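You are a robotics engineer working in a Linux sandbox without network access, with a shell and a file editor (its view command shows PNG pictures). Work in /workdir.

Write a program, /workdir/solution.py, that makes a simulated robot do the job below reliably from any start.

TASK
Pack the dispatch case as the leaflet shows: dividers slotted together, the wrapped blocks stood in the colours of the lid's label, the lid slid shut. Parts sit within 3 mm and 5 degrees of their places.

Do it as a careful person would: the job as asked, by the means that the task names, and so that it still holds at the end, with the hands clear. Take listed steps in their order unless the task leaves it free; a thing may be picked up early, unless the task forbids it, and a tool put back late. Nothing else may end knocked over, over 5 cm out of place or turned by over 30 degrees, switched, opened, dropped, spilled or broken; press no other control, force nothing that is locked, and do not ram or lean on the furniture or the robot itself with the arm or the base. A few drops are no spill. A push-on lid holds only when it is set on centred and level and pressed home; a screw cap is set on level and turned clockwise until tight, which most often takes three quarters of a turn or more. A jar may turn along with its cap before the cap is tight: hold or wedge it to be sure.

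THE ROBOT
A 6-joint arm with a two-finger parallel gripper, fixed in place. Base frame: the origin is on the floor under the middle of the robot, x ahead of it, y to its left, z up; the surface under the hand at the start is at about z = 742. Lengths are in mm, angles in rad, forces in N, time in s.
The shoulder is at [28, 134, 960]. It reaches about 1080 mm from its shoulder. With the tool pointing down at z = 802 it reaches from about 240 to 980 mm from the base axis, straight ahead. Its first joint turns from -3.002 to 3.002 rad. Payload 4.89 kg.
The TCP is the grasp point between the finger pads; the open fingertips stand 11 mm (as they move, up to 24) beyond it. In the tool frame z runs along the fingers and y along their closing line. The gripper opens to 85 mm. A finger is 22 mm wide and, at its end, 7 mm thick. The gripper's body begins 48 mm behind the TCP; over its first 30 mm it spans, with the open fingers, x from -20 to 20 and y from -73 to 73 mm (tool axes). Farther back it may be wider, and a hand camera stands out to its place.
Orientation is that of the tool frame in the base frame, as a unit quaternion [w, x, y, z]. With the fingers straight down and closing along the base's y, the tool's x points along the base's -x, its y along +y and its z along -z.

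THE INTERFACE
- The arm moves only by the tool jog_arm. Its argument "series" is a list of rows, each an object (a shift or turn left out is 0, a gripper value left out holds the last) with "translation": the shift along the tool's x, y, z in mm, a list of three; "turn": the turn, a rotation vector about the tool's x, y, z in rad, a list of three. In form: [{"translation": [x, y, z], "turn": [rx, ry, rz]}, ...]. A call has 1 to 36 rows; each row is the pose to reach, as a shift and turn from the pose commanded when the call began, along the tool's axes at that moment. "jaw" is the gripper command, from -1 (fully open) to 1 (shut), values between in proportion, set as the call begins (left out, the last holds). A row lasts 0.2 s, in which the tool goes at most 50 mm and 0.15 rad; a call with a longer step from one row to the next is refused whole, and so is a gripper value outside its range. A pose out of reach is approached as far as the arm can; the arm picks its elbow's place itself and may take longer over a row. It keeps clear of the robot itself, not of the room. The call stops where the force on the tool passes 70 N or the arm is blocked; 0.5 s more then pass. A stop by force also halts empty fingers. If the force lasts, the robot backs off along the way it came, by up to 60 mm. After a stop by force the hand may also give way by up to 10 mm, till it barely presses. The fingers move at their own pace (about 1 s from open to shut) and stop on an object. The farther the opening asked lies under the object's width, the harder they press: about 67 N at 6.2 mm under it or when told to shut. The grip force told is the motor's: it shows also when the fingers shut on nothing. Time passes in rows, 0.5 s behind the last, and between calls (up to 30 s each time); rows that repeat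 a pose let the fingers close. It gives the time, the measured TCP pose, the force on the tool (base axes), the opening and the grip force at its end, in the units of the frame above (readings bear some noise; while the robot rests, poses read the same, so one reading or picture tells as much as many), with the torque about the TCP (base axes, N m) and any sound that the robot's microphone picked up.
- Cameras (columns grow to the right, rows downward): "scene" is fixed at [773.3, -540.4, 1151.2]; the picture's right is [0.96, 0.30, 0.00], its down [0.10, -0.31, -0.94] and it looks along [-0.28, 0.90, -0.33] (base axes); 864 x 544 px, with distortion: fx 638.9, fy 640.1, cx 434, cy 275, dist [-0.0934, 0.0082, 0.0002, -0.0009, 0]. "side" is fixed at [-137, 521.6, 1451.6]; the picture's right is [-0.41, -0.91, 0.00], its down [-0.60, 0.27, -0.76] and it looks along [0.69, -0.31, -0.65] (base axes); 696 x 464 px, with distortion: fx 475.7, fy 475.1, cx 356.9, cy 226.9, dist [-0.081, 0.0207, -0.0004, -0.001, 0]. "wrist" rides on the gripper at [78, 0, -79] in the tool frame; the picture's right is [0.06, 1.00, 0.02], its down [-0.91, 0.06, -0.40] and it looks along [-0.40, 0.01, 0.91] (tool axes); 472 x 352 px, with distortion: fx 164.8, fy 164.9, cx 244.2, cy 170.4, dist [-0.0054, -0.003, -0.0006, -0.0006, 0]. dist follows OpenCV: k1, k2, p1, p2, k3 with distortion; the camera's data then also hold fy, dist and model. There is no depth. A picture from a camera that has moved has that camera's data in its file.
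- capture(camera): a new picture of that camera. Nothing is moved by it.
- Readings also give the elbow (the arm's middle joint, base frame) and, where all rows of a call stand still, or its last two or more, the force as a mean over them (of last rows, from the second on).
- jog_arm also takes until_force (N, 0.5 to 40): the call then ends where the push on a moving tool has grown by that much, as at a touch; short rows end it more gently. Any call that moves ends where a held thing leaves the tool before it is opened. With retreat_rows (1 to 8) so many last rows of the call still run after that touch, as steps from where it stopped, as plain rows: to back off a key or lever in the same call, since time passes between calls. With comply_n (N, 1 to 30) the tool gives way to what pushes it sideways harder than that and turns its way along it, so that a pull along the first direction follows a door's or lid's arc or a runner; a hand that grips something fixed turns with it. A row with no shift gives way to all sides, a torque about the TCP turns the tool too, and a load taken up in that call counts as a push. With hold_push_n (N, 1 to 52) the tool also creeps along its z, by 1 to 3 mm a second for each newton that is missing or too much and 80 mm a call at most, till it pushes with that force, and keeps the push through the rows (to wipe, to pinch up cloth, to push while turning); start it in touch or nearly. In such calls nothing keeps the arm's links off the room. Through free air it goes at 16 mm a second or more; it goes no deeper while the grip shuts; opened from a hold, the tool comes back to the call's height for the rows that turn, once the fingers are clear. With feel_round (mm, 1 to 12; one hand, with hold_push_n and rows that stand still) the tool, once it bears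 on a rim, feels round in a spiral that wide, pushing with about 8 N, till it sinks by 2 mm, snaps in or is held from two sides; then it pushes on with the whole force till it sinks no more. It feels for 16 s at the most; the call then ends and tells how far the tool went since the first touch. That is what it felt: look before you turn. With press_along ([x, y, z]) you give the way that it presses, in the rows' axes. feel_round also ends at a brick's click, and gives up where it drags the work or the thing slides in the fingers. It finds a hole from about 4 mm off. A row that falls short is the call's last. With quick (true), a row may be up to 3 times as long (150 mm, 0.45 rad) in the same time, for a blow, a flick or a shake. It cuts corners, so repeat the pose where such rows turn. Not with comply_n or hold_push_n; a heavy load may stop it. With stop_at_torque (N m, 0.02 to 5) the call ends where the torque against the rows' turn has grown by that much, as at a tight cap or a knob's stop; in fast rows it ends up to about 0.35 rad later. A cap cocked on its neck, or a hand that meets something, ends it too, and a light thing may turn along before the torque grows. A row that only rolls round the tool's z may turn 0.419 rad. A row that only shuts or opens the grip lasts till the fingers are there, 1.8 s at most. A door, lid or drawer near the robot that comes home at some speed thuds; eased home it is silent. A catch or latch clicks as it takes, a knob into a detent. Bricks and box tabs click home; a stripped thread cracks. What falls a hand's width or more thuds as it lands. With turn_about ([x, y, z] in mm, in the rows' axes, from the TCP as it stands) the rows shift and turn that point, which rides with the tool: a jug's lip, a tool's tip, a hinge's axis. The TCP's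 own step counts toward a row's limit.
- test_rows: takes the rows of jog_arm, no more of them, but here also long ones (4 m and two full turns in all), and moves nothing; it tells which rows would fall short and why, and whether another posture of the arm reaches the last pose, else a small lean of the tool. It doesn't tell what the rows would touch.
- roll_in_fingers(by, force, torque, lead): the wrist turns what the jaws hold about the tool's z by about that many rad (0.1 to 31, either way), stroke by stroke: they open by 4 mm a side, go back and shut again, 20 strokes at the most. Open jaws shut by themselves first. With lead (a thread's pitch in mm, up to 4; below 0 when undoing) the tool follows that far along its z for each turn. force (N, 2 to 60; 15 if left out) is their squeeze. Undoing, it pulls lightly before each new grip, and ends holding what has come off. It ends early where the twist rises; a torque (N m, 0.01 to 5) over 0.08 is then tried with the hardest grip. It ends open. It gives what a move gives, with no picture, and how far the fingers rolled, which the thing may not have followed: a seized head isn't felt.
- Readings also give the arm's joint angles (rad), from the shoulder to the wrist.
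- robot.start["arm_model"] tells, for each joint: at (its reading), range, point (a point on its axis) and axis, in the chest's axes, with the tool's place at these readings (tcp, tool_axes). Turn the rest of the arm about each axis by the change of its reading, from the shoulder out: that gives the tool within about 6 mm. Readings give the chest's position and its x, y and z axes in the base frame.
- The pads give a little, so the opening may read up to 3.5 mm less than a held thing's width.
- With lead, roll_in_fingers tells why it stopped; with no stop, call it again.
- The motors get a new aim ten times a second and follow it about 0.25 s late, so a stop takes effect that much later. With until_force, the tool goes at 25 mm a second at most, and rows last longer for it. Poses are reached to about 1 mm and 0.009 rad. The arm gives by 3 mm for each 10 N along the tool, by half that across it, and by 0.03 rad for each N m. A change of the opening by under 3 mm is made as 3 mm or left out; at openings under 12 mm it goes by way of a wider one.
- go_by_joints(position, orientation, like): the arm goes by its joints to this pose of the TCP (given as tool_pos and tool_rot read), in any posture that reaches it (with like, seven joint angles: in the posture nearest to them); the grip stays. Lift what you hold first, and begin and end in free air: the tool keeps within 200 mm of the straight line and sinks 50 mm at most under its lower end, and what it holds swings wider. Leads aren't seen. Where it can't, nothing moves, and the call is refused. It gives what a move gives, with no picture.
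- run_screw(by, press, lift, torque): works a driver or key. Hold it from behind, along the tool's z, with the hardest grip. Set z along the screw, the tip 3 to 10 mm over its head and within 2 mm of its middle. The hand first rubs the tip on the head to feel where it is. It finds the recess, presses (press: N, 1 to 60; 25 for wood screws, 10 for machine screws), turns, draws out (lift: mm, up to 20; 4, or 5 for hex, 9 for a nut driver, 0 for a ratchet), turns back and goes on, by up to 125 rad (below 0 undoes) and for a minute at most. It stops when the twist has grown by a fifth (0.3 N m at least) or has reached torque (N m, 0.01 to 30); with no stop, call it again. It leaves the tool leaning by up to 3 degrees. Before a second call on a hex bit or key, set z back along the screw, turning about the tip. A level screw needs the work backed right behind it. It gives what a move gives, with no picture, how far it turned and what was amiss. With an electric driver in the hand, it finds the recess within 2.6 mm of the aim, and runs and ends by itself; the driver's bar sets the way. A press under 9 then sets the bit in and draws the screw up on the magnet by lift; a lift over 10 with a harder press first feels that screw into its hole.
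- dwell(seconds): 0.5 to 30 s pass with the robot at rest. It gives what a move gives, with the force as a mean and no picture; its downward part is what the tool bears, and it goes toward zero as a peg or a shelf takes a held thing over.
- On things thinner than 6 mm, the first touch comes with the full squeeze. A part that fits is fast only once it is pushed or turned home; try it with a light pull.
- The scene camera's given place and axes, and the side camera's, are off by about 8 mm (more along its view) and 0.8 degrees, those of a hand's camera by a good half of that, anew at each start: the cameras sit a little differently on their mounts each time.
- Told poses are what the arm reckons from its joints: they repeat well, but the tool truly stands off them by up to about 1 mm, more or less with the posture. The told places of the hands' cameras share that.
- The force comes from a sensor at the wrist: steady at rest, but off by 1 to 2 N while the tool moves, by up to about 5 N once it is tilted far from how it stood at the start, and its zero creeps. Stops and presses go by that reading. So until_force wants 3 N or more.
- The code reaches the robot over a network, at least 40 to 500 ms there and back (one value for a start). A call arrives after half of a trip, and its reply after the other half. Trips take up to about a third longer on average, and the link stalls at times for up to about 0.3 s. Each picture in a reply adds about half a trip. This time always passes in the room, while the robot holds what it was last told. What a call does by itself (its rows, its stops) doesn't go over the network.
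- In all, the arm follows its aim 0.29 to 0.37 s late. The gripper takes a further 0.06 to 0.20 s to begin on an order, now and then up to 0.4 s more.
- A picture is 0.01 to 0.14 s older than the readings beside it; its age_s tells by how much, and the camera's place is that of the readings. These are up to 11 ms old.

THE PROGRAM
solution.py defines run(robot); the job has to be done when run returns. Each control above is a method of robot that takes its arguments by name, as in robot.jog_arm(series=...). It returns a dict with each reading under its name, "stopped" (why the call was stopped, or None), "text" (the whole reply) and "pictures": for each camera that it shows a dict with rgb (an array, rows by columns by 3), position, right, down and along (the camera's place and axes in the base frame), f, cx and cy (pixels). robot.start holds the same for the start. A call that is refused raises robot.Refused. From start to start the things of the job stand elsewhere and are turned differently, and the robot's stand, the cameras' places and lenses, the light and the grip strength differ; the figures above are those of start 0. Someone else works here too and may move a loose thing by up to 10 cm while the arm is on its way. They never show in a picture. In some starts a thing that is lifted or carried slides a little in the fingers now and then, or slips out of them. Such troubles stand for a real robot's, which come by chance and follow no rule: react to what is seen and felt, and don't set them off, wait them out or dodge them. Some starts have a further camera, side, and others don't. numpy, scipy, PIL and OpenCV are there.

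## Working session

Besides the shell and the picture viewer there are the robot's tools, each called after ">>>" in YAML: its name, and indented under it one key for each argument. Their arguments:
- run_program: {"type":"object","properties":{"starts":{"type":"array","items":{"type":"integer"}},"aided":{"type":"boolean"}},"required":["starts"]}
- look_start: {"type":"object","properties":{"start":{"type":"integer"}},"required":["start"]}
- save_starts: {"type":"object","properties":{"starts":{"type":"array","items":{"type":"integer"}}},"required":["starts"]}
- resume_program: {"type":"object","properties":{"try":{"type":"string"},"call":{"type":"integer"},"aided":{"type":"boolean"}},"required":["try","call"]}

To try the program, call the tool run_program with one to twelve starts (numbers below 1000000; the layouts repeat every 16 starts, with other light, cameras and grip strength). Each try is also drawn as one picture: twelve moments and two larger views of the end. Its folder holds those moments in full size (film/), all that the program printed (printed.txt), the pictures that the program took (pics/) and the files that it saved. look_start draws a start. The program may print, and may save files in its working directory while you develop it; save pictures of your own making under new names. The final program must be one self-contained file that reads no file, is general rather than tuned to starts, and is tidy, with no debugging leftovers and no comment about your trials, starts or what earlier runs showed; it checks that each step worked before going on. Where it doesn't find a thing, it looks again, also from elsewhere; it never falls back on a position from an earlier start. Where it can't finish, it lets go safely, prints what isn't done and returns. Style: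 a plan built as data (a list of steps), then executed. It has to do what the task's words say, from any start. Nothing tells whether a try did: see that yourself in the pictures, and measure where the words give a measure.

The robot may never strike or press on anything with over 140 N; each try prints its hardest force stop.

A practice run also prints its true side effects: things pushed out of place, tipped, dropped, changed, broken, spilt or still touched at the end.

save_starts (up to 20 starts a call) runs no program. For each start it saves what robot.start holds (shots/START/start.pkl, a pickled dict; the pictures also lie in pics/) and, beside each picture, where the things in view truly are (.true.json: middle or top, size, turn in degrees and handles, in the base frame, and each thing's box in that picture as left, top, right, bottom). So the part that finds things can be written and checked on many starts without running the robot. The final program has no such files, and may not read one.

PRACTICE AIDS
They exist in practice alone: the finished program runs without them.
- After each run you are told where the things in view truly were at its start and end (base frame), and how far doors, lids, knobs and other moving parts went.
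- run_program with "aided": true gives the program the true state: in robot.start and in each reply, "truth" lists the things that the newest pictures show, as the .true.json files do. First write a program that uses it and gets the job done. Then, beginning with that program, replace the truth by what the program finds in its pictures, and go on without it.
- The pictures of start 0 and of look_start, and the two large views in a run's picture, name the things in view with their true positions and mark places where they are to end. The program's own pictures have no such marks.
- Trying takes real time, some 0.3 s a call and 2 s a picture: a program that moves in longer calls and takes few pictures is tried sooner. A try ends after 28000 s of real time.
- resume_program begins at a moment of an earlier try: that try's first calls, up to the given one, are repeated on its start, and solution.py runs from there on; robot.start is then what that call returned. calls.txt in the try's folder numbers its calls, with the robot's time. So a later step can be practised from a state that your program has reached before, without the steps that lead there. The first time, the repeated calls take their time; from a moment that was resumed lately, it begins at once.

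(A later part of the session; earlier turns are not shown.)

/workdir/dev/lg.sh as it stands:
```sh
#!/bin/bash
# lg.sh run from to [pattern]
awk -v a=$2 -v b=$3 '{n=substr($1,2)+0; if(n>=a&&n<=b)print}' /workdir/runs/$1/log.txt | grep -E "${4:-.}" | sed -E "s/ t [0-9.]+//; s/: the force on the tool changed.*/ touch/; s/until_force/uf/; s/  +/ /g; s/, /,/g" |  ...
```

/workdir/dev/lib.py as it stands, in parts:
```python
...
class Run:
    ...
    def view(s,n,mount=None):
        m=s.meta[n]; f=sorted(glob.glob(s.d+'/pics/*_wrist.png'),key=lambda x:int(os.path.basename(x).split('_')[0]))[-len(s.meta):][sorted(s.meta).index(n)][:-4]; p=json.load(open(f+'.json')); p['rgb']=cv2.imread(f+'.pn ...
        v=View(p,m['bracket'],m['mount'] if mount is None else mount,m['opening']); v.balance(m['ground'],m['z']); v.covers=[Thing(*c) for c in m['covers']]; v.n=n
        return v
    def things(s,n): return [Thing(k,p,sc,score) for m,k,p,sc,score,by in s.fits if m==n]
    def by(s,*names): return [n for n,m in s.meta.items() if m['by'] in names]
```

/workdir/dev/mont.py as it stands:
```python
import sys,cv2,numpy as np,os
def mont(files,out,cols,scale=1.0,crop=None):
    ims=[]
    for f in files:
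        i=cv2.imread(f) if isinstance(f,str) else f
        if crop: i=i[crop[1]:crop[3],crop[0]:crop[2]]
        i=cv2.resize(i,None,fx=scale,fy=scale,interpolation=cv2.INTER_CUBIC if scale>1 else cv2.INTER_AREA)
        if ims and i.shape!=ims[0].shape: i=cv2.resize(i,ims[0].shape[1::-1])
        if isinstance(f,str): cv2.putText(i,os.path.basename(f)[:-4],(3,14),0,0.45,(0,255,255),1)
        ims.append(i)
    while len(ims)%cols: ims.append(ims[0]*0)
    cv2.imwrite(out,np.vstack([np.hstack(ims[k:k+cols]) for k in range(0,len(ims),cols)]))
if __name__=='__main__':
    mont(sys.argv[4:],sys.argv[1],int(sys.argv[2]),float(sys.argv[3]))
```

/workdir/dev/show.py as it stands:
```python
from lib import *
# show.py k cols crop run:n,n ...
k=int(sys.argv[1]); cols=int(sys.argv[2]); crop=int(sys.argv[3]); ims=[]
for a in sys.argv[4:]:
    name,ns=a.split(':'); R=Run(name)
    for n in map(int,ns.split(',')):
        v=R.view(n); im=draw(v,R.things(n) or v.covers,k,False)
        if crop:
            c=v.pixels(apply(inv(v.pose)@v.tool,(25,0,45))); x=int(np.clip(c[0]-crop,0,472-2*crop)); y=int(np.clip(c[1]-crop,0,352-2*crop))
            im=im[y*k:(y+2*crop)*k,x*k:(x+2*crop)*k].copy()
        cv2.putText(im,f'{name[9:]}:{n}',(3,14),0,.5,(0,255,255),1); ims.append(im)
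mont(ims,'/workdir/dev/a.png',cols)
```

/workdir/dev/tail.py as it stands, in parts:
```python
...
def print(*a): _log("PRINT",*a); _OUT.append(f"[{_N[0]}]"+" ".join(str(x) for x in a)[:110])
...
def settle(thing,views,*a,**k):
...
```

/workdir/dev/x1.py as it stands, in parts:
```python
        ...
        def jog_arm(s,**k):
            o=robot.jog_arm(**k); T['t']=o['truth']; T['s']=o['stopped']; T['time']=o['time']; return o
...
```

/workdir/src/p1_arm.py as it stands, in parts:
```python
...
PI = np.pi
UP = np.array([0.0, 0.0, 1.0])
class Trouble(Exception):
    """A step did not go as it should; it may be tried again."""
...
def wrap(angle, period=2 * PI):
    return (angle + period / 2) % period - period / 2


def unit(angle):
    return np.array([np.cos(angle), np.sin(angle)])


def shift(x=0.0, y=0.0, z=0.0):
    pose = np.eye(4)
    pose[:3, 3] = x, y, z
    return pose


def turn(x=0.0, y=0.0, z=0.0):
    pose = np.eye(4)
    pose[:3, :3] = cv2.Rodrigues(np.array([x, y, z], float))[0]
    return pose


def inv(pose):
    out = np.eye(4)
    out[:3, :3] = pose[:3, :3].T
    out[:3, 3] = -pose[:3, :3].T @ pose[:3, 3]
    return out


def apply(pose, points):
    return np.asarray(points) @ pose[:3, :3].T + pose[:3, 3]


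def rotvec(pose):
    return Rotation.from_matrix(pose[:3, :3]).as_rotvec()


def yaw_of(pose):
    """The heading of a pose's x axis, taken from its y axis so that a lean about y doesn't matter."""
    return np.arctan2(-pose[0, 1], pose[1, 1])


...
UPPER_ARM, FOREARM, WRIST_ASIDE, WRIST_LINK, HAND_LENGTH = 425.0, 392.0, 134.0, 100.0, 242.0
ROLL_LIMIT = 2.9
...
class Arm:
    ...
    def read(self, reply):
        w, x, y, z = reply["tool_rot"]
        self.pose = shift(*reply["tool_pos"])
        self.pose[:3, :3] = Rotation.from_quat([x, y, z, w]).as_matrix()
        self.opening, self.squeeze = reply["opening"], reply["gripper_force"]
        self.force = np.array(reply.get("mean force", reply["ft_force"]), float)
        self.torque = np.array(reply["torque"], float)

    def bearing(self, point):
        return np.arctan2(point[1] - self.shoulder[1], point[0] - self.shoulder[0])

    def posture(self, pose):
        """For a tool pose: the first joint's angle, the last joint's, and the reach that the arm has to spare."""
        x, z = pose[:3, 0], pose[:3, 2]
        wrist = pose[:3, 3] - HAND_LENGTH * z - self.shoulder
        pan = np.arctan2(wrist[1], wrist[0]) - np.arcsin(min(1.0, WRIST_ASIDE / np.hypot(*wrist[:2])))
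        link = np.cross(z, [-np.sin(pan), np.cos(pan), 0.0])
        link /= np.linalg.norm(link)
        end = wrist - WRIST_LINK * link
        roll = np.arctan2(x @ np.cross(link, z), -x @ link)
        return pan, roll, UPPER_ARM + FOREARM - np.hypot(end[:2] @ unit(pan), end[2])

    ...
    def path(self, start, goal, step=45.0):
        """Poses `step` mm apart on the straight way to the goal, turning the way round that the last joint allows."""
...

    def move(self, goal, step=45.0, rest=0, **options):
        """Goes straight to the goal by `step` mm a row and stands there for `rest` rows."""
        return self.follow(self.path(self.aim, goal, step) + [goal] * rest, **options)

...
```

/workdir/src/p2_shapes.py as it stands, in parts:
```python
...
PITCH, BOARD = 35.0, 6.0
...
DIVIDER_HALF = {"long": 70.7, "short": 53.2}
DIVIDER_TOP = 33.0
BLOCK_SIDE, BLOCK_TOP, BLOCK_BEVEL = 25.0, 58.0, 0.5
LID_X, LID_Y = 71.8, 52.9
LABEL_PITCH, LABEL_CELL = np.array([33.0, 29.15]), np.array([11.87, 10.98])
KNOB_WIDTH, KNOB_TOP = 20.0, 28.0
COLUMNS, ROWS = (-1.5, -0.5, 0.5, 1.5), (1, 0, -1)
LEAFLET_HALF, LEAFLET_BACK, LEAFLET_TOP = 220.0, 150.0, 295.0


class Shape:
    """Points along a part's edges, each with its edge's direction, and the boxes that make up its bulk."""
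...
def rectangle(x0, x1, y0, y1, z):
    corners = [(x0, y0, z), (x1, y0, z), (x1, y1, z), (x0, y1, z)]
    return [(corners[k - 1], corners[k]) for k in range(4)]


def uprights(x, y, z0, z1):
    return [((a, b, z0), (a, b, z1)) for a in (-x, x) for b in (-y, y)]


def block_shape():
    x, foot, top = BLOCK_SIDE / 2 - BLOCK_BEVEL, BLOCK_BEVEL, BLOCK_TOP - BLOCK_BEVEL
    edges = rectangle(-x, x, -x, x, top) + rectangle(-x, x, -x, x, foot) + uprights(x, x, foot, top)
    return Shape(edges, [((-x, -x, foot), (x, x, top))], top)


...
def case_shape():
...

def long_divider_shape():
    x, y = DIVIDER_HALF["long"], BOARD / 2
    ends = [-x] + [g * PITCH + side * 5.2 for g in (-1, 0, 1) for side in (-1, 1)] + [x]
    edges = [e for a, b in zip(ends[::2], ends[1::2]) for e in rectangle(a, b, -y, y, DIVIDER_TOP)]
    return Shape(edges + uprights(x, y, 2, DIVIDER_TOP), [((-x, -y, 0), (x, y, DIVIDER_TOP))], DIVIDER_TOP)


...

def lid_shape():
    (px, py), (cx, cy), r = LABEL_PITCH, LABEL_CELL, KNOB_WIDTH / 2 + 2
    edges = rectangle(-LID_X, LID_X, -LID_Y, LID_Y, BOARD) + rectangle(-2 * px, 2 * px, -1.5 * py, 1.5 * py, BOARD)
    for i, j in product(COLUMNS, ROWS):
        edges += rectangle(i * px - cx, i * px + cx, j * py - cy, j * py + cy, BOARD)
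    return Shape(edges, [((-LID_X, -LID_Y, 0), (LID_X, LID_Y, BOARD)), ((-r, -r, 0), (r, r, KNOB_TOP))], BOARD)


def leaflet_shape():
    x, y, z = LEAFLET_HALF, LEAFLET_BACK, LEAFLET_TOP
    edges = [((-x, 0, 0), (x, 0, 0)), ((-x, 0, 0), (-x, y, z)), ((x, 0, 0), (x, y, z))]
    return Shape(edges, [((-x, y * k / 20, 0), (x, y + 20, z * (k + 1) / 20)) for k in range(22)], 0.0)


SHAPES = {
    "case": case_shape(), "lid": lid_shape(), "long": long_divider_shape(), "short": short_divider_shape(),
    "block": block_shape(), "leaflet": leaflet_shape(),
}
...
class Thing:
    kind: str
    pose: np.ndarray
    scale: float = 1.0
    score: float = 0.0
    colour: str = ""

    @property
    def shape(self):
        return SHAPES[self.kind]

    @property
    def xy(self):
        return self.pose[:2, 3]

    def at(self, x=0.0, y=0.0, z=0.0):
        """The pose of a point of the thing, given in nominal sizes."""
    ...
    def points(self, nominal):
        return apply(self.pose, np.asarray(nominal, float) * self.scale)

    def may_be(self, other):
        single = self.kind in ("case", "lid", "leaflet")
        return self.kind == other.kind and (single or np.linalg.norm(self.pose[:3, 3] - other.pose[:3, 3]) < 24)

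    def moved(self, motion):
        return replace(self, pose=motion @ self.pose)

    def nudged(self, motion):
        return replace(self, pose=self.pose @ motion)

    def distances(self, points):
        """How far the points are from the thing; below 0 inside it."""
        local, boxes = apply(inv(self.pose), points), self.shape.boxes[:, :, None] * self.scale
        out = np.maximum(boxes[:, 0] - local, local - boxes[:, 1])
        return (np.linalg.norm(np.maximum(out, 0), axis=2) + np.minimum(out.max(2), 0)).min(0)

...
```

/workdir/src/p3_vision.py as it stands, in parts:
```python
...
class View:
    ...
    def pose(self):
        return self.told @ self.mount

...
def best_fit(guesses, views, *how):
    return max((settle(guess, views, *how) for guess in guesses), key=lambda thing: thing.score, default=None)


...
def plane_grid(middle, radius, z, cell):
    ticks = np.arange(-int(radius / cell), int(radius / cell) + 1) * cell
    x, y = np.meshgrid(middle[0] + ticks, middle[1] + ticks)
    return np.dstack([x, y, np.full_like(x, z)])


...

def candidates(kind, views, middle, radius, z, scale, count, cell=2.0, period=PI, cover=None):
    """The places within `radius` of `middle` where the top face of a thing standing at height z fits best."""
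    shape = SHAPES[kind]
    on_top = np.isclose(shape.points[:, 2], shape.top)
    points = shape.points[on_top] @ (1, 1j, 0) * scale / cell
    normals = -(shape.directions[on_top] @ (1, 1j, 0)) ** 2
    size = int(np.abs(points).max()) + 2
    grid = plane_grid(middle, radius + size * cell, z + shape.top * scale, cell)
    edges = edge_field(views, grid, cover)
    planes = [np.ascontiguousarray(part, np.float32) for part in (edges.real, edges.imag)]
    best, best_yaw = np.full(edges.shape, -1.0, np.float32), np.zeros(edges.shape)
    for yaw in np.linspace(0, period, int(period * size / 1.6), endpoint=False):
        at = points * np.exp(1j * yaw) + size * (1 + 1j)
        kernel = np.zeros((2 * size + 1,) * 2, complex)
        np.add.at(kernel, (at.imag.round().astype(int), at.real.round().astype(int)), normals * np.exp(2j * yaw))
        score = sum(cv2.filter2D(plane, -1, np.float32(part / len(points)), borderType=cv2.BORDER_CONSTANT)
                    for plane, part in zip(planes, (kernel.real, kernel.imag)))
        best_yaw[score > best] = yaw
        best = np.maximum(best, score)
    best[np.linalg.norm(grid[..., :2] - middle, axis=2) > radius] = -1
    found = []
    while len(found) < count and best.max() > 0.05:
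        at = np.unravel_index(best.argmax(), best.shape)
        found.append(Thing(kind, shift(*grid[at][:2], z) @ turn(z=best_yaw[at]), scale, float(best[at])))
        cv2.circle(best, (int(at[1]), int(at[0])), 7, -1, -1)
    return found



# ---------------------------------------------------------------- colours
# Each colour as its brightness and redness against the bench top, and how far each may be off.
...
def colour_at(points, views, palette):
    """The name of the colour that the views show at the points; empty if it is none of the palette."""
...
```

View /workdir/dev/a.png

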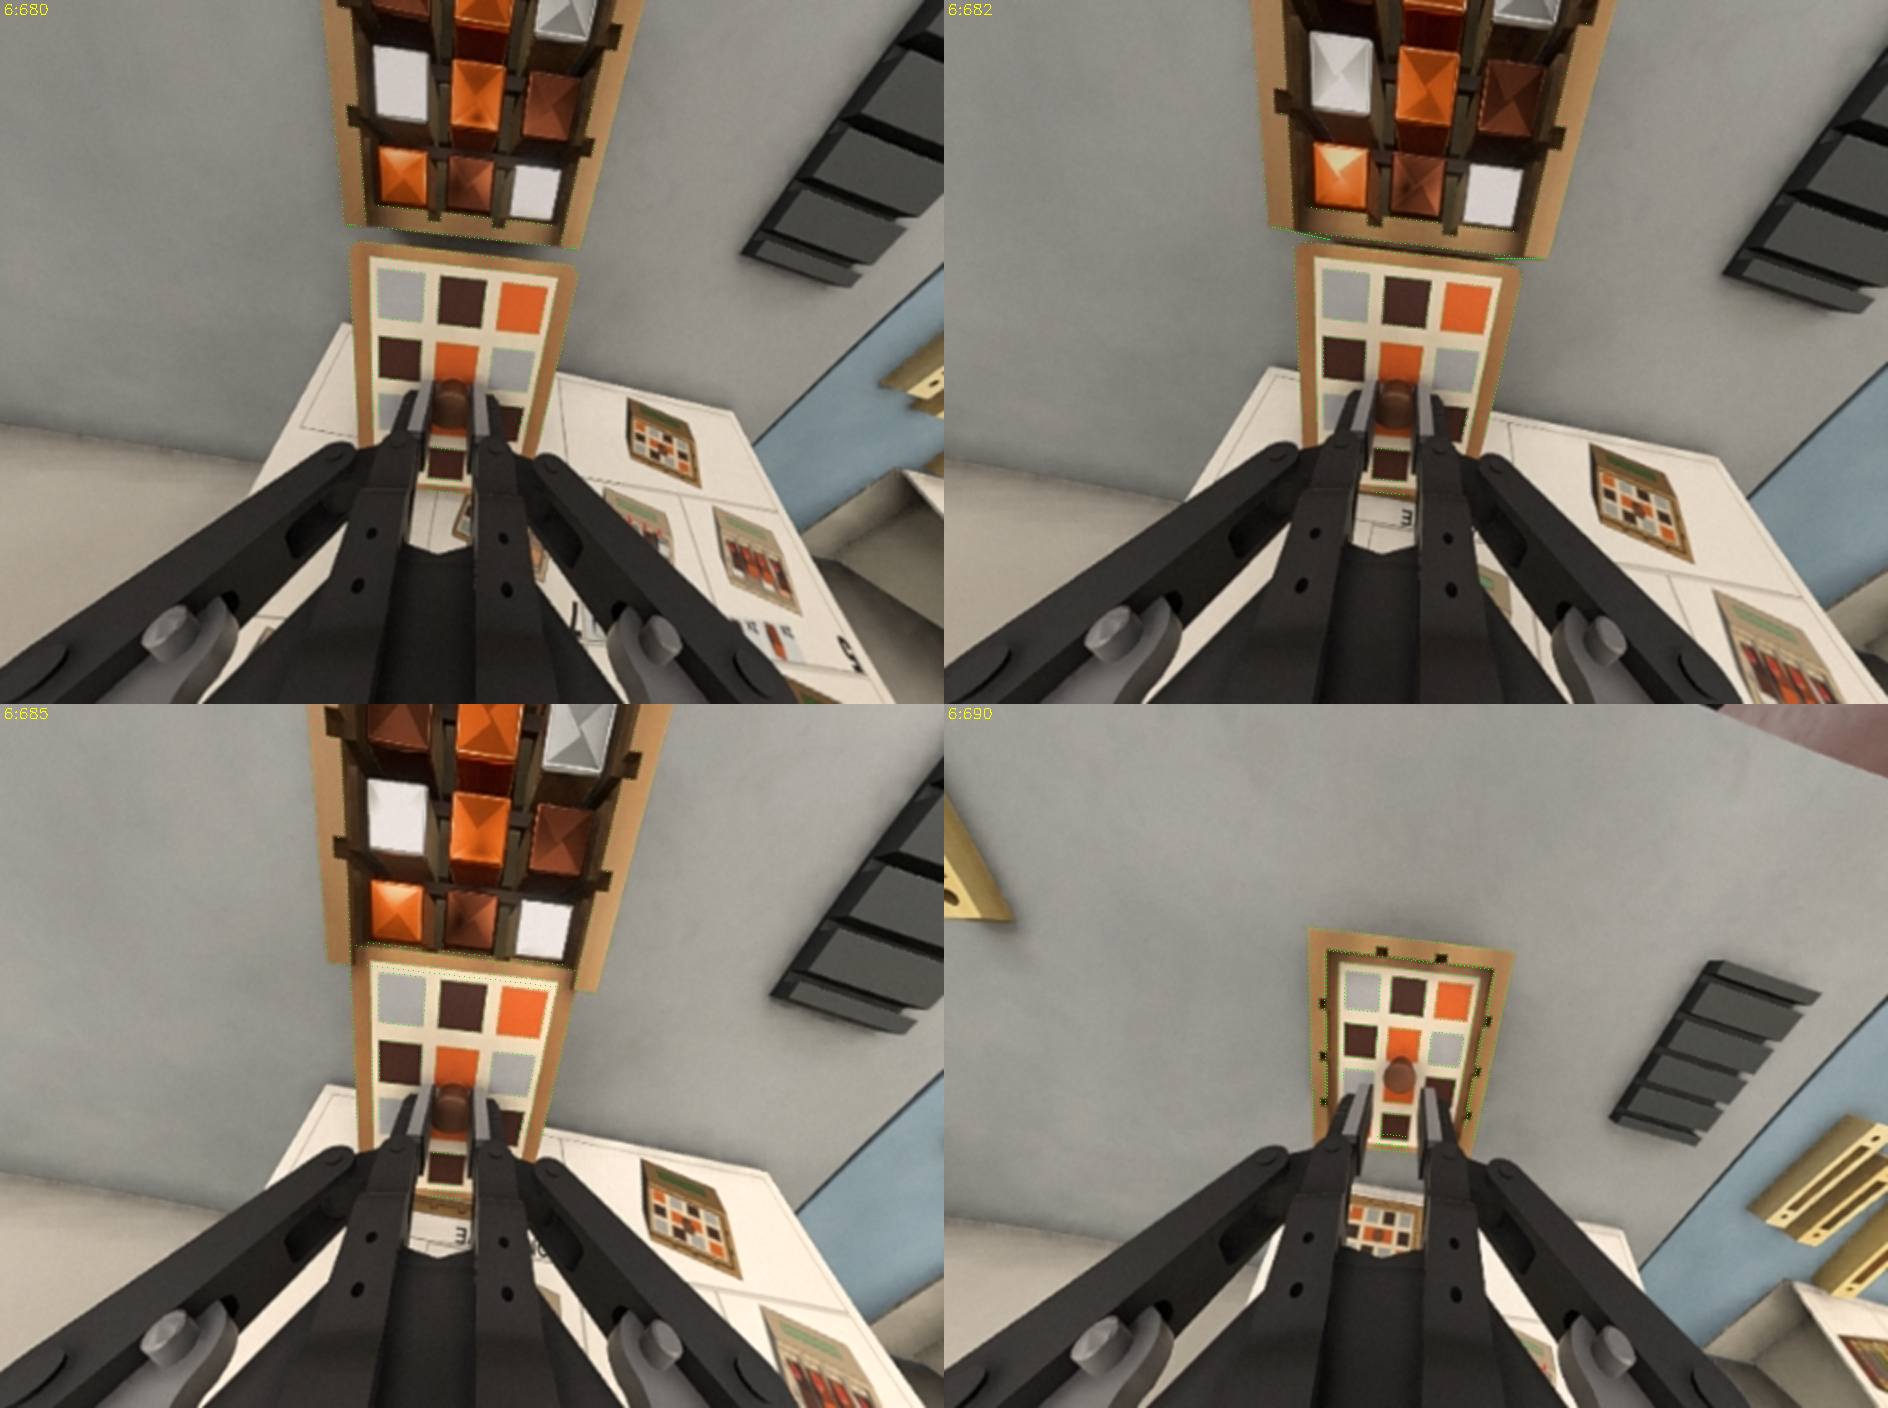

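```bash
cd /workdir && grep -A3 STOCK runs/019_start6/log.txt | head; cat > dev/t11.py <<'E'
from lib import *
import re
R=Run('019_start6')
l=[x for x in open(R.d+'/log.txt') if ' leaflet ' in x and 'fit' not in x][0]
v=[float(x) for x in re.findall(r'-?\d+\.?\d*',l.split('leaflet')[1])]
leaf=Thing('leaflet',shift(*v[:3])@turn(z=np.radians(v[3])),1.0)
for n in [x for x in sorted(R.meta) if x>650]:
    V=R.view(n)
    s=best_fit([leaf.nudged(shift(x=x,y=y)@turn(z=a)) for x in (0,) for y in (0,15,30) for a in (0,.05,.1)],[V],(10,20,0,0,0,0.1,0),(10,6,3,1.5))
    d=inv(leaf.pose)@s.pose
    print(n,R.meta[n]['by'],d[:3,3],np.degrees(yaw_of(d)).round(1),round(s.score,2))
E
cd dev; python3 t11.py; tail -5 ../runs/019_start6/printed.txt
```

```text
[36] STOCK 13.6 z 747.6 scale 0.975 mount [ 1.8   1.94 -4.28] [0.42 0.67 1.78]
[36]      case  [278.16 640.64 747.61] 101.1 1.0 0.85
[36]      leaflet  [132.57 789.26 747.61] -4.2 1.0 0.58
[36]      lid  [192.71 451.25 747.61] 171.2 1.0 0.92
651 line_up [-16.13  -6.91   0.  ] 1.5 0.92
656 line_up [-15.27  -6.92   0.  ] 1.6 0.93
661 lower_in [ 0.27 -5.84  0.  ] 1.5 0.91
667 stand_block [-15.49  -6.91   0.  ] 1.5 0.93
670 take [0. 0. 0.] -0.0 0.0
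673 take [-0.01  2.6   0.  ] 1.2 0.66
680 line_up [-7.08 16.5   0.  ] 6.4 0.79
682 line_up [-5.21 28.18  0.  ] 9.0 0.84
685 slide_lid [-4.25 28.91  0.  ] 9.0 0.84
690 slide_lid [-0.08 32.11  0.  ] 8.5 0.72
[690]The case is packed and shut. cpu 32
```

```bash
cd /workdir && dev/lg.sh 019_start2 50 60 'error|work_in|lower_in|check_held|PRINT' 150; echo; dev/lg.sh 019_start11 76 88 'error|work_in|lower_in|check_held|PRINT' 150; echo; dev/lg.sh 019_start11 132 144 'error|work_in|lower_in|check_held' 150; echo;  dev/lg.sh 019_start2 182 195 'error|work_in|lower_in|check_held' 150; echo; dev/lg.sh 019_start8 68 80 'take|close|rise|travel|TRUTH' 170;  dev/lg.sh 019_start8 106 112 'take|close|rise|travel|TRUTH' 170
```

```text
[53] fit check_held long cream [305.92 777.84 832.7 ] 167.4 d [-0. -0.31 0. ] [-0. -0. -3.] sc 0.75
[53] error [-0.3 0.95 11.22] [ 2.15 2.2 -3.5 ]
[55] fit check_held long cream [305.52 779.03 822.1 ] 167.4 d [-0. -0.35 0. ] [-0. -0. -3.] sc 0.75
[55] error [-1.2 -0.14 0.62] [ 2.04 2.22 -3.18]
[57] work_in 1079 6 [306.6,778.4,857.7] F [0.42,0.25,-0.17] T [-0.05,0.07,0.02] op 5.6 78.5 
[58] work_in 1079 8 [307.3,778.8,845.8] F [0.07,-0.03,-0.25] T [0.01,0.03,0.02] op 5.6 78.9 
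[59] lower_in 1098 16 {'uf': 5} [306.8,778.8,844.9] F [0.0,0.1,-0.9] T [-0.01,0.01,0.01] op 5.6 79.2 stopped in row 3 touch
[60] lower_in 1101 3 [307.9,778.8,865.4] F [0.3,0.3,-0.7] T [-0.04,0.04,0.0] op 5.6 79.0 
[60] PRINT slot in long divider 1: the part doesn't go in

[79] fit check_held long cream [572.98 307.19 829.75] 135.8 d [ 0. -0.03 -0. ] [-0. 0. -2.] sc 0.79
[79] error [-0.63 1.09 12.17] [-1.36 -0.12 -5.85]
[81] fit check_held long cream [574.83 308.23 817.61] 136.3 d [ 0. -0.04 -0. ] [-0. 0. -2.] sc 0.79
[81] error [-0.22 -0.79 0.03] [-2.18 -0.6 2.98]
[83] work_in 1079 6 [574.0,307.3,855.1] F [0.43,-1.17,4.98] T [0.13,0.29,0.05] op 5.7 65.9 
[83] PRINT wiggle 0 2 0 5.0 0.34
[84] work_in 1085 12 [573.4,307.7,854.6] F [0.02,-0.76,3.29] T [0.15,0.18,0.04] op 5.7 65.4 
[84] PRINT wiggle 0 2 1 3.3 0.27
[85] work_in 1085 12 [573.8,307.9,853.3] F [-0.05,-0.24,-0.03] T [-0.01,-0.01,0.02] op 5.7 66.4 
[86] work_in 1079 8 [573.6,307.8,841.3] F [-0.32,-0.09,-0.18] T [0.0,-0.06,0.03] op 5.7 65.6 
[87] lower_in 1098 15 {'uf': 5} [573.5,307.8,828.9] F [0.1,0.3,-0.6] T [-0.07,0.01,0.02] op 5.7 65.9 stopped in row 7 touch
[88] lower_in 1101 4 [574.4,306.8,860.3] F [-0.1,-0.3,-0.6] T [0.02,-0.02,-0.01] op 5.7 65.3 
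[88] PRINT slot in long divider 2: the part doesn't go in

[134] fit check_held short brown [560.05 343.12 829.31] -133.8 d [-0. -0.23 0. ] [-0. -0. -2.] sc 0.46
[134] error [-0.88 -0.22 11.73] [-2.41 3.22 -5.77]
[136] fit check_held short brown [560.83 343.37 817.29] -133.3 d [-0. -0.2 0. ] [-0. -0. -2.] sc 0.55
[136] error [ 0.09 0.07 -0.3 ] [-2.14 2.95 2.44]
[137] work_in 1079 6 [561.7,343.9,856.5] F [-0.93,-0.8,4.16] T [0.18,-0.14,0.01] op 5.7 65.8 
[138] work_in 1085 12 [561.8,343.6,856.3] F [0.37,0.51,4.14] T [0.17,-0.21,0.02] op 5.7 65.6 
[139] work_in 1085 12 [561.8,343.8,856.4] F [0.51,-0.89,3.86] T [0.14,-0.17,-0.01] op 5.7 65.4 
[140] work_in 1085 12 [561.6,344.0,856.5] F [0.09,-0.98,4.12] T [0.28,-0.13,0.02] op 5.7 65.0 
[141] work_in 1085 12 [561.0,343.8,854.1] F [-0.13,-0.5,-0.2] T [0.05,-0.05,0.01] op 5.7 65.9 
[142] work_in 1079 8 [560.9,343.9,841.9] F [0.14,-0.28,0.27] T [0.02,-0.01,0.03] op 5.7 65.4 
[143] lower_in 1098 16 {'uf': 5} [560.8,343.9,795.6] F [-0.1,0.0,0.2] T [-0.02,-0.02,0.03] op 5.7 65.7 

[184] fit check_held short brown [335.85 754.02 833.07] -102.4 d [-0. -0.35 0. ] [-0. -0. -2.] sc 0.41
[184] error [-0.45 -0.5 11.59] [-0.47 1.59 -0.77]
[186] fit check_held short brown [335.83 753.9 822.55] -102.5 d [-0. -0.41 0. ] [-0. -0. -3.] sc 0.39
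[186] error [-0.66 -0.54 1.07] [-0.6 1.37 -1.78]
[188] work_in 1079 6 [336.1,755.3,860.6] F [0.44,-0.29,3.99] T [-0.09,0.15,0.04] op 5.6 78.5 
[189] work_in 1085 12 [336.7,755.6,860.3] F [1.11,-0.26,2.83] T [0.2,0.03,0.0] op 5.6 78.5 
[190] work_in 1085 12 [336.4,755.7,860.3] F [1.53,-0.43,2.83] T [0.2,-0.01,-0.02] op 5.6 78.8 
[191] work_in 1085 12 [336.6,755.7,860.3] F [0.98,0.38,2.74] T [0.21,0.07,0.02] op 5.6 78.4 
[192] work_in 1085 12 [336.3,754.7,857.9] F [1.71,-1.18,-0.5] T [-0.01,0.0,0.03] op 5.6 78.5 
[193] work_in 1079 8 [336.2,754.7,846.4] F [0.62,0.04,-0.4] T [0.01,0.1,0.03] op 5.6 78.6 
[194] lower_in 1098 19 {'uf': 5} [336.6,755.3,789.1] F [0.3,0.2,-0.4] T [-0.03,0.04,0.03] op 5.6 78.5 

[68] rise 685 5 [592.0,201.7,909.7] F [0.3,1.0,-0.3] T [-0.14,0.04,0.0] op 0.0 75.3 
[69] travel 700 15 {'jaw': 0.48} [576.6,418.5,839.3] F [0.8,1.1,0.6] T [-0.16,0.11,0.02] op 22.1 0.0 
[71] rise 685 3 [576.1,417.7,910.4] F [0.5,1.1,0.8] T [-0.16,0.06,-0.01] op 22.1 0.6 
[72] travel 700 16 {'jaw': 0.48} [576.5,418.0,839.2] F [0.8,0.6,0.4] T [-0.08,0.11,0.01] op 22.1 0.4 
[74] take 968 4 [577.1,418.9,808.2] F [0.4,1.2,0.7] T [-0.18,0.07,0.02] op 22.1 0.0 
[75] take 969 6 {'uf': 6} [577.0,418.9,784.3] F [0.7,0.8,0.2] T [-0.11,0.08,0.01] op 22.1 0.0 
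[76] close_on 944 1 {'jaw': 1.0} [577.0,418.8,784.2] F [0.83,0.85,0.16] T [-0.13,0.07,0.01] op 5.9 96.0 
[77] take 978 3 [576.7,418.8,804.7] F [0.8,1.0,0.1] T [-0.14,0.1,0.0] op 0.0 51.4 stopped in row 3: the held thing left the tool; the commanded pose is now the measured o
[78] rise 685 5 [576.8,418.9,909.5] F [0.4,0.5,0.6] T [-0.07,0.06,-0.01] op 0.0 76.5 
[79] travel 700 25 [557.0,195.1,880.1] F [0.7,1.0,1.1] T [-0.14,0.1,0.02] op 0.0 76.5 
[106] take 968 4 [577.0,419.0,807.5] F [0.0,0.5,0.2] T [-0.07,0.0,0.02] op 22.1 0.2 
[107] take 969 6 {'uf': 6} [576.8,419.1,783.7] F [0.5,0.4,0.0] T [-0.05,0.07,0.0] op 22.1 0.1 
[108] close_on 944 1 {'jaw': 1.0} [576.8,419.1,783.7] F [0.44,0.45,0.18] T [-0.04,0.08,0.0] op 5.9 96.2 
[109] TRUTH long divider [577.0,419.0,775.0] -88.0 [758.0,792.0]
[109] take 978 3 [577.0,419.2,803.3] F [0.2,0.6,0.4] T [-0.08,0.02,0.0] op 5.9 96.3 
[110] TRUTH long divider [580.0,418.0,780.0] -89.0 [763.0,798.0]
[110] rise 685 5 [576.9,418.8,909.8] F [0.5,0.6,0.5] T [-0.07,0.07,0.0] op 0.0 0.6 ['heard: thud']
[111] TRUTH long divider [562.0,421.0,752.0] -88.0 [749.0,755.0]
[111] travel 700 25 [576.5,413.7,909.5] F [0.5,1.0,-0.7] T [-0.13,0.08,0.01] op 0.0 77.3 stopped in row 1: the held thing left the tool; the commanded pose is now the mea
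```

```bash
cd /workdir && cat > dev/t12.py <<'E'
from lib import *
import collections
S=collections.defaultdict(list)
for d in sorted(glob.glob('/workdir/runs/019_start*')):
    R=Run(os.path.basename(d))
    for k,n in enumerate(R.by('stand_block')):
        V=R.view(n); case=[t for t in R.things(n) if t.kind=='case'][0]
        cells=[(c,r) for r in ROWS for c in COLUMNS]
        for j in (k,k+1,k+4):
            if j>11 or (j==k+1 and j%4==0): continue
            c,r=cells[j]
            b=Thing('block',case.at(c*PITCH,r*PITCH,FLOOR),case.scale)
            if j!=k: V.covers=V.covers+[Thing('block',case.at(cells[k][0]*PITCH,cells[k][1]*PITCH,FLOOR),case.scale)]
            s=settle(b,[V],(2,2,0,0,0,0.1,0))
            top=colour_at(s.points(list(product((-7,0,7),(-7,0,7),(57,)))),[V],TONES['block'])
            side=colour_at(s.points(list(product((-5,5),(-5,5),(40,48)))),[V],TONES['block'])
            off=np.abs((inv(b.pose)@s.pose)[:2,3]).max()
            S[j==k].append((round(s.score,2),round(off,1),top,side,d[-7:],n))
for k in S:
    a=sorted(S[k],reverse=not k); print(k,len(a)); [print('  ',*x) for x in a[:10]]
E
cd dev; python3 t12.py
```

```text
True 80
   0.41 0.8 dark dark _start6 374
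   0.45 1.3 dark dark _start3 284
   0.46 1.1 dark dark _start3 363
   0.46 1.3   start11 396
   0.47 1.4 dark dark _start6 582
   0.48 1.3 dark copper _start5 387
   0.48 1.4 dark dark _start9 542
   0.49 0.9 dark dark _start2 591
   0.49 2.3 dark dark _start2 316
   0.51 1.4 dark dark start11 594
False 117
   0.72 4.6 dark dark _start2 239
   0.67 4.7 dark dark _start2 279
   0.65 4.9 dark dark start10 208
   0.64 4.8 dark dark start10 287
   0.62 0.7 dark dark _start9 391
   0.6 1.6 dark dark start10 407
   0.59 4.9 dark dark start10 249
   0.58 1.1 dark dark start10 444
   0.58 1.0 dark dark _start9 203
   0.58 0.6 dark dark _start9 429
```

```bash
cd /workdir && cat > dev/t12.py <<'E'
from lib import *
import collections
S=collections.defaultdict(list)
cells=[(c,r) for r in ROWS for c in COLUMNS]
for d in sorted(glob.glob('/workdir/runs/019_start*')):
    R=Run(os.path.basename(d)); ns=R.by('stand_block'); VV=[R.view(n) for n in ns]
    if not ns: continue
    case=[t for t in R.things(ns[len(ns)//2]) if t.kind=='case'][0]
    for j,(c,r) in enumerate(cells):
        b=Thing('block',case.at(c*PITCH,r*PITCH,FLOOR),case.scale)
        for full,vs in ((True,VV[j:]),(False,VV[:j])):
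            if len(vs)<3: continue
            tri=max(combinations(vs,3),key=lambda t:min(np.linalg.norm(a.pose[:2,3]-b_.pose[:2,3]) for a,b_ in combinations(t,2)))
            base=min(np.linalg.norm(a.pose[:2,3]-b_.pose[:2,3]) for a,b_ in combinations(tri,2))
            if base<60: continue
            s=settle(b,tri,(2,2,0,0,0,0.1,0))
            side=colour_at(s.points(list(product((-5,5),(-5,5),(40,48)))),tri,TONES['block'])
            off=np.abs((inv(b.pose)@s.pose)[:2,3]).max()
            S[full].append((round(s.score,2),round(off,1),side,d[-7:],j,round(base)))
for k in S:
    a=sorted(S[k],reverse=not k); print(k,len(a)); [print('  ',*x) for x in a[:8]]
E
cd dev; python3 t12.py;  python3 show.py 3 3 90 019_start6:374 019_start11:396 019_start9:391
```

```text
True 54
   0.46 1.9 dark _start2 4 105
   0.48 0.6 dark start11 2 123
   0.48 1.0 copper _start5 4 107
   0.49 0.8 dark _start5 7 107
   0.52 1.8 dark _start2 2 126
   0.54 0.4 dark _start6 4 91
   0.55 2.4 dark _start5 2 107
   0.56 0.9 dark _start9 2 108
False 49
   0.46 3.9 dark _start6 6 69
   0.38 2.4 dark _start2 9 126
   0.38 0.7 dark _start2 11 126
   0.37 5.0 dark start10 6 90
   0.36 4.1 dark start11 6 90
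   0.36 2.8 dark start10 5 90
   0.35 4.6 dark _start6 10 107
   0.35 1.0 dark start11 5 90
```

View /workdir/dev/a.png

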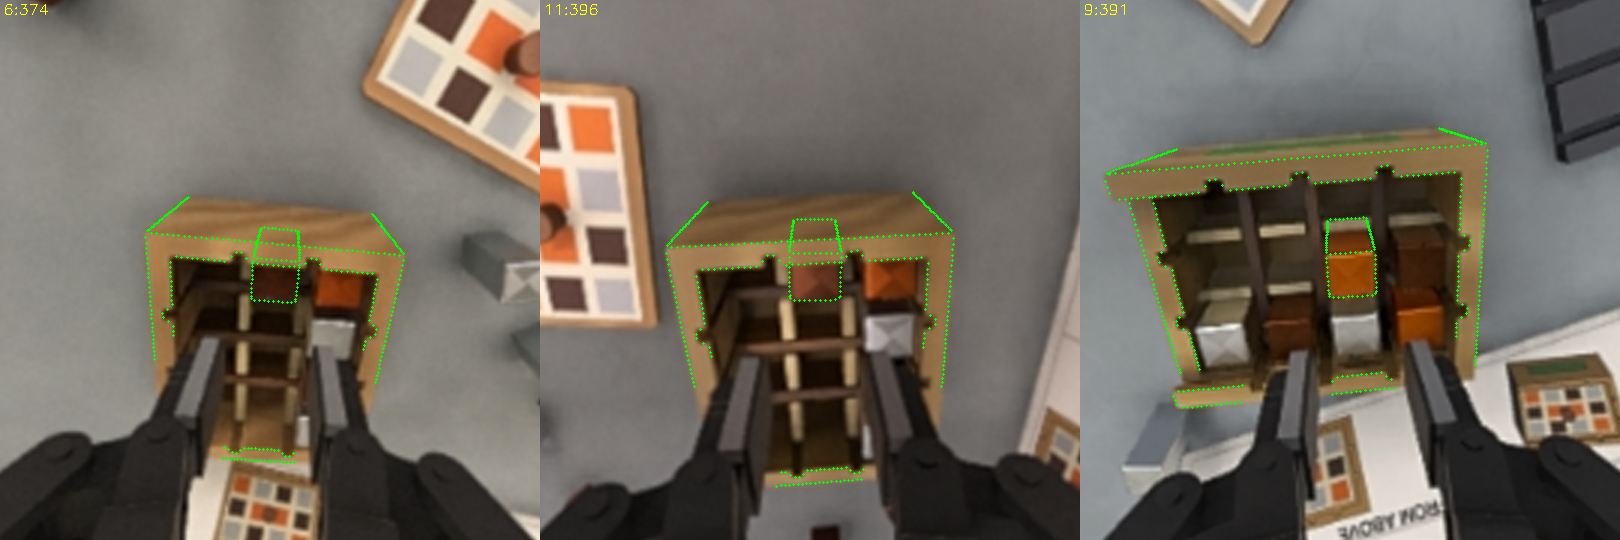

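```bash
cd /workdir && cat > dev/t13.py <<'E'
import glob,re,sys,numpy as np
for d in sorted(sum((glob.glob(f'/workdir/runs/{a}_start*') for a in sys.argv[1:]),[])):
    L=open(d+'/log.txt').read().split('\n'); out=[]
    for i,l in enumerate(L):
        if 'STOCK' in l:
            c={}
            for m in L[i+1:]:
                w=m.split()
                if not re.match(r'\[\d+\]      ',m): break
                c.setdefault(w[1],[]).append(float(w[-1]))
            out.append(l.split()[0]+' '+' '.join(f"{k}:{len(v)}{v[-2:]}" for k,v in c.items() if k in('long','short','block')))
    dw=[float(l.split()[-1]) for l in L if '] dwell' in l]; m=np.array(dw[:len(dw)//3*3]).reshape(-1,3).mean(1) if dw else [0]
    print(d[-11:],*out[:2],'| sq',np.sort(m)[:3].round(2))
E
python3 dev/t13.py 018 019; grep -E "TRUTH short" runs/019_start5/log.txt | head -4; grep -E "^\[(3[0-9]|16[0-9])\] +short" runs/019_start5/log.txt
cat >> dev/t11.py <<'E'
    for t in R.things(n):
        if t.kind=='lid': print('   lid-leaflet',s.distances(np.vstack([t.points(t.shape.points),t.points(t.shape.points*(1,1,0))])).min(), apply(inv(s.pose),t.points([(LID_X,LID_Y,0),(LID_X,-LID_Y,0)])))
E
cd dev; python3 t11.py | tail -12
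```

```text
/018_start0 [36] long:2[0.58, 0.56] short:3[0.6, 0.46] block:12[0.3, 0.28] [627] block:2[0.34, 0.16] | sq [0]
/018_start1 [36] long:2[0.63, 0.56] short:4[0.62, 0.34] block:13[0.27, 0.21] | sq [0]
/018_start4 [36] long:2[0.65, 0.61] short:3[0.61, 0.6] block:12[0.25, 0.23] [373] block:7[0.28, 0.27] | sq [0]
/018_start7 [36] long:2[0.55, 0.54] short:3[0.61, 0.57] block:12[0.25, 0.24] [592] block:2[0.32, 0.29] | sq [0]
019_start10 [36] long:2[0.61, 0.58] short:3[0.62, 0.57] block:12[0.34, 0.3] | sq [1.37 1.4  1.4 ]
019_start11 [36] long:2[0.56, 0.56] short:3[0.56, 0.5] block:12[0.32, 0.28] [107] short:3[0.51, 0.5] block:12[0.32, 0.26] | sq [3.23 3.3  3.33]
/019_start2 [36] long:2[0.68, 0.5] short:3[0.61, 0.59] block:12[0.24, 0.2] [79] long:1[0.68] short:3[0.63, 0.61] block:12[0.26, 0.22] | sq [1.27 1.33 1.33]
/019_start3 [36] long:2[0.69, 0.61] short:7[0.38, 0.35] block:12[0.36, 0.27] [572] long:1[0.31] short:3[0.38, 0.37] block:3[0.43, 0.26] | sq [0.73 0.9  0.97]
/019_start5 [36] long:2[0.57, 0.54] short:2[0.59, 0.56] block:14[0.18, 0.18] [162] short:1[0.41] block:14[0.18, 0.16] | sq [0.77 0.93 1.03]
/019_start6 [36] long:2[0.51, 0.49] short:3[0.51, 0.47] block:12[0.36, 0.36] | sq [0.83 0.97 0.97]
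/019_start8 [36] long:2[0.64, 0.64] short:4[0.54, 0.35] block:12[0.31, 0.2] [100] long:1[0.61] short:3[0.59, 0.55] block:12[0.32, 0.21] | sq [0]
/019_start9 [36] long:2[0.62, 0.6] short:5[0.41, 0.31] block:13[0.29, 0.22] [669] short:4[0.31, 0.31] block:1[0.22] | sq [2.47 2.8  2.83]
[0] TRUTH short divider [116.0, 611.0, 759.0] -2.0 [743.0, 775.0]
[0] TRUTH short divider [131.0, 666.0, 763.0] -3.0 [747.0, 779.0]
[0] TRUTH short divider [133.0, 699.0, 763.0] -3.0 [747.0, 779.0]
[101] TRUTH short divider [133.0, 699.0, 783.0] -3.0 [767.0, 799.0]
[36]      short brown [130.32 665.41 745.47] 177.4 1.0 0.59
[36]      short brown [132.4  699.46 745.25] 177.1 1.0 0.56
[162]      short brown [115.02 610.89 742.35] 178.3 1.0 0.41
680 line_up [-7.08 16.5   0.  ] 6.4 0.79
   lid-leaflet -1.5794003893668105 [[ 59.2   38.92 106.45]
 [161.08  54.51 102.68]]
682 line_up [-5.21 28.18  0.  ] 9.0 0.84
   lid-leaflet -4.228756741697794 [[ 56.27  22.6   68.33]
 [158.71  34.56  68.27]]
685 slide_lid [-4.25 28.91  0.  ] 9.0 0.84
   lid-leaflet 8.371746254344089 [[ 57.11  10.06  68.51]
 [159.56  21.95  68.57]]
690 slide_lid [-0.08 32.11  0.  ] 8.5 0.72
   lid-leaflet 123.83075428873424 [[  69.3  -124.8    66.7 ]
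 [ 171.63 -111.97   66.89]]
```

```bash
cd /workdir && mkdir -p old && cp -r src old/src_019 && python3 - <<'E'
import re
def sub(path, old, new):
    s=open(path).read(); assert s.count(old)==1,(path,old,s.count(old)); open(path,'w').write(s.replace(old,new))
def between(path, a, b, new):
    s=open(path).read(); i=s.index(a); j=s.index(b,i); open(path,'w').write(s[:i]+new+s[j:])

p='src/p1_arm.py'
between(p,'    def posture(self, pose):','    def move(self, goal','''    def wrist(self, pose):
        """Where the three wrist joints lie at a tool pose, from the hand inward."""
        last = pose[:3, 3] - HAND_LENGTH * pose[:3, 2]
        x, y, _ = last - self.shoulder
        pan = np.arctan2(y, x) - np.arcsin(min(1.0, WRIST_ASIDE / np.hypot(x, y)))
        aside = np.array([-np.sin(pan), np.cos(pan), 0.0])
        link = np.cross(pose[:3, 2], aside)
        middle = last - WRIST_LINK * link / np.linalg.norm(link)
        return np.array([last, middle, middle - WRIST_ASIDE * aside])

    def posture(self, pose):
        """For a tool pose: the last joint's angle, and the reach that the arm has to spare."""
        last, middle, first = self.wrist(pose)
        x, z, link = pose[:3, 0], pose[:3, 2], last - middle
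        return np.arctan2(x @ np.cross(link, z), -x @ link), UPPER_ARM + FOREARM - np.linalg.norm(first - self.shoulder)

    def reaches(self, *poses):
        return all(abs(roll) < ROLL_LIMIT and spare > 5 for roll, spare in map(self.posture, poses))

    def nearer(self, pose, by):
        return shift(*-by * unit(self.bearing(pose[:3, 3]))) @ pose

    def path(self, start, goal, step=45.0):
        """Poses `step` mm apart on the straight way to the goal, rolling the way round that the last joint allows."""
        axis = np.cross(start[:3, 2], goal[:3, 2])
        swing = axis / np.sinc(np.arctan2(np.linalg.norm(axis), start[:3, 2] @ goal[:3, 2]) / PI)
        twist = yaw_of(inv(turn(*swing) @ start) @ goal)
        before, untwisted, after = (self.posture(pose)[0] for pose in (start, goal @ turn(z=-twist), goal))
        about = after - before - wrap(untwisted - before)
        twist = about + wrap(twist - about)
        way = goal[:3, 3] - start[:3, 3]
        count = int(max(np.linalg.norm(way) / step, np.linalg.norm([twist, *swing]) / 0.145) - 1e-6) + 1
        poses = []
        for part in np.arange(1, count + 1) / count:
            pose = turn(*swing * part) @ start @ turn(z=twist * part)
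            pose[:3, 3] = start[:3, 3] + way * part
            poses.append(pose)
        return poses

    def follow(self, poses, **options):
        """Goes through the poses, one row each. False if the arm stopped or fell short."""
        for first in range(0, len(poses), 36):
            part = poses[first:first + 36]
            steps = [inv(self.aim) @ pose for pose in part]
            rows = [{"translation": s[:3, 3].tolist(), "turn": rotvec(s).tolist()} for s in steps]
            try:
                reply = self.robot.jog_arm(series=rows, **options)
            except self.robot.Refused as refusal:
                raise Trouble(f"the arm refused a move: {refusal}") from refusal
            self.read(reply)
            if reply["stopped"] or "out of reach" in reply["text"]:
                self.aim = self.pose.copy()
                return False
            self.aim = part[-1]
        return True

''')

p='src/p2_shapes.py'
sub(p,'''DIVIDER_TOP = 33.0
''','''DIVIDER_TOP = 33.0
NOTCHES = {"long": (-1, 0, 1), "short": (-0.5, 0.5)}
NOTCH_HALF, CHAMFER = 3.2, 2.0
''')
sub(p,'''COLUMNS, ROWS = (-1.5, -0.5, 0.5, 1.5), (1, 0, -1)
''','''COLUMNS, ROWS = (-1.5, -0.5, 0.5, 1.5), (1, 0, -1)
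COUNTS = {"long": 2, "short": 3, "block": 12}
''')
between(p,'def long_divider_shape():','def lid_shape():','''def divider_shape(kind):
    """A standing divider, without its foot, which the rack may hide. The long ones have their notches up."""
    x, y, top = DIVIDER_HALF[kind], BOARD / 2, DIVIDER_TOP
    if kind == "long":
        ends = [-x] + [g * PITCH + side * (NOTCH_HALF + CHAMFER) for g in NOTCHES[kind] for side in (-1, 1)] + [x]
        edges = uprights(x, y, CHAMFER, top)
    else:
        ends, edges = [CHAMFER / 2 - x, x - CHAMFER / 2], uprights(x, y, 0, top - CHAMFER)
    edges += [edge for a, b in zip(ends[::2], ends[1::2]) for edge in rectangle(a, b, -y, y, top)]
    return Shape(edges, [((-x, -y, 0), (x, y, top))], top)


def fallen_divider_shape(kind):
    """A divider with the whole outline of both its faces."""
    x, y, top = DIVIDER_HALF[kind], BOARD / 2, DIVIDER_TOP
    notch = [(NOTCH_HALF, top / 2), (NOTCH_HALF, top - CHAMFER), (NOTCH_HALF + CHAMFER, top)]
    outline = [(x, top), (x, CHAMFER), (x - CHAMFER, 0), (CHAMFER - x, 0), (-x, CHAMFER), (-x, top)]
    outline += [(g * PITCH + side * a, z) for g in NOTCHES[kind] for side in (-1, 1) for a, z in notch[::side]]
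    faces = [[(a, side * y, z if kind == "long" else top - z) for a, z in outline] for side in (-1, 1)]
    return Shape([(face[k - 1], face[k]) for face in faces for k in range(len(face))], [((-x, -y, 0), (x, y, top))], top)


''')
between(p,'SHAPES = {','    @property\n    def xy','''SHAPES = {"case": case_shape(), "lid": lid_shape(), "block": block_shape(), "leaflet": leaflet_shape(),
          **{kind: divider_shape(kind) for kind in NOTCHES}}
FALLEN_SHAPES = {**SHAPES, **{kind: fallen_divider_shape(kind) for kind in NOTCHES}}


@dataclass(eq=False)
class Thing:
    kind: str
    pose: np.ndarray
    scale: float = 1.0
    score: float = 0.0
    colour: str = ""
    fallen: bool = False

    @property
    def shape(self):
        return (FALLEN_SHAPES if self.fallen else SHAPES)[self.kind]

    @property
    def middle(self):
        """The pose of the thing's middle in its own frame."""
        return shift(*self.shape.boxes[0].mean(0) * self.scale)

''')
sub(p,'''    def may_be(self, other):''','''    def outline(self):
        return self.points(self.shape.points[::2])

    def twins(self):
        """The thing in all the poses in which it looks the same."""
        turns = [turn(z=yaw) for yaw in np.arange(0, 2 * PI, PI / 2 if self.kind == "block" else PI)]
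        if self.kind == "block":
            turns += [self.middle @ turn(x=PI) @ inv(self.middle) @ yawed for yawed in turns]
        return [self.nudged(motion) for motion in turns]

    def resting(self, up):
        """The thing set down over the origin, with its own axis `up` pointing up."""
        low, high = self.shape.boxes[0] * self.scale
        height = np.abs(up) @ (high - low) / 2 + low[2]
        pose = shift(z=height) @ turn(*np.cross(up, UP) * PI / 2) @ inv(self.middle)
        return replace(self, pose=pose, fallen=not up[2])

    def may_be(self, other):''')
sub(p,'''        return self.kind == other.kind and (single or np.linalg.norm(self.pose[:3, 3] - other.pose[:3, 3]) < 24)''',
'''        apart = np.linalg.norm((self.pose @ self.middle - other.pose @ other.middle)[:3, 3])
        return (self.kind, self.fallen) == (other.kind, other.fallen) and (single or apart < 24)''')

p='src/p3_vision.py'
between(p,'def candidates(kind','    edges = edge_field','''def candidates(model, views, middle, radius, z, count, cell=2.0, period=PI, cover=None):
    """The places within `radius` of `middle` where the top face of the model, set down at height z, fits best."""
    points = model.points(model.shape.points)
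    top = max(points[:, 2].min(), (model.shape.top * model.scale, points[:, 2].max())[model.fallen])
    on_top = np.isclose(points[:, 2], top)
    points = points[on_top] @ (1, 1j, 0) / cell
    normals = -(model.shape.directions[on_top] @ model.pose[:3, :3].T @ (1, 1j, 0)) ** 2
    size = int(np.abs(points).max()) + 2
    grid = plane_grid(middle, radius + size * cell, z + top, cell)
''')
sub(p,'''    top = max(points[:, 2].min(), (model.shape.top * model.scale, points[:, 2].max())[model.fallen])
''','''    top = points[:, 2].max() if model.fallen else model.shape.top * model.scale
''')
sub(p,'''        found.append(Thing(kind, shift(*grid[at][:2], z) @ turn(z=best_yaw[at]), scale, float(best[at])))
''','''        found.append(replace(model.moved(shift(*grid[at][:2], z) @ turn(z=best_yaw[at])), score=float(best[at])))
''')
sub(p,'''    return found



''','''    return found


''')
E
grep -n "short" runs/019_start5/log.txt | sed -n 1,3p >/dev/null; ls runs/020_start8 runs/021_start8 runs/020_start24; cat runs/021_start8/printed.txt | head -20
```

```text
runs/020_start24:
calls.txt
film
film.png
pics
printed.txt
solution.py
x.txt

runs/020_start8:
calls.txt
film
film.png
pics
printed.txt
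solution.py
x.txt

runs/021_start8:
calls.txt
film
film.png
pics
printed.txt
solution.py
x.txt
```

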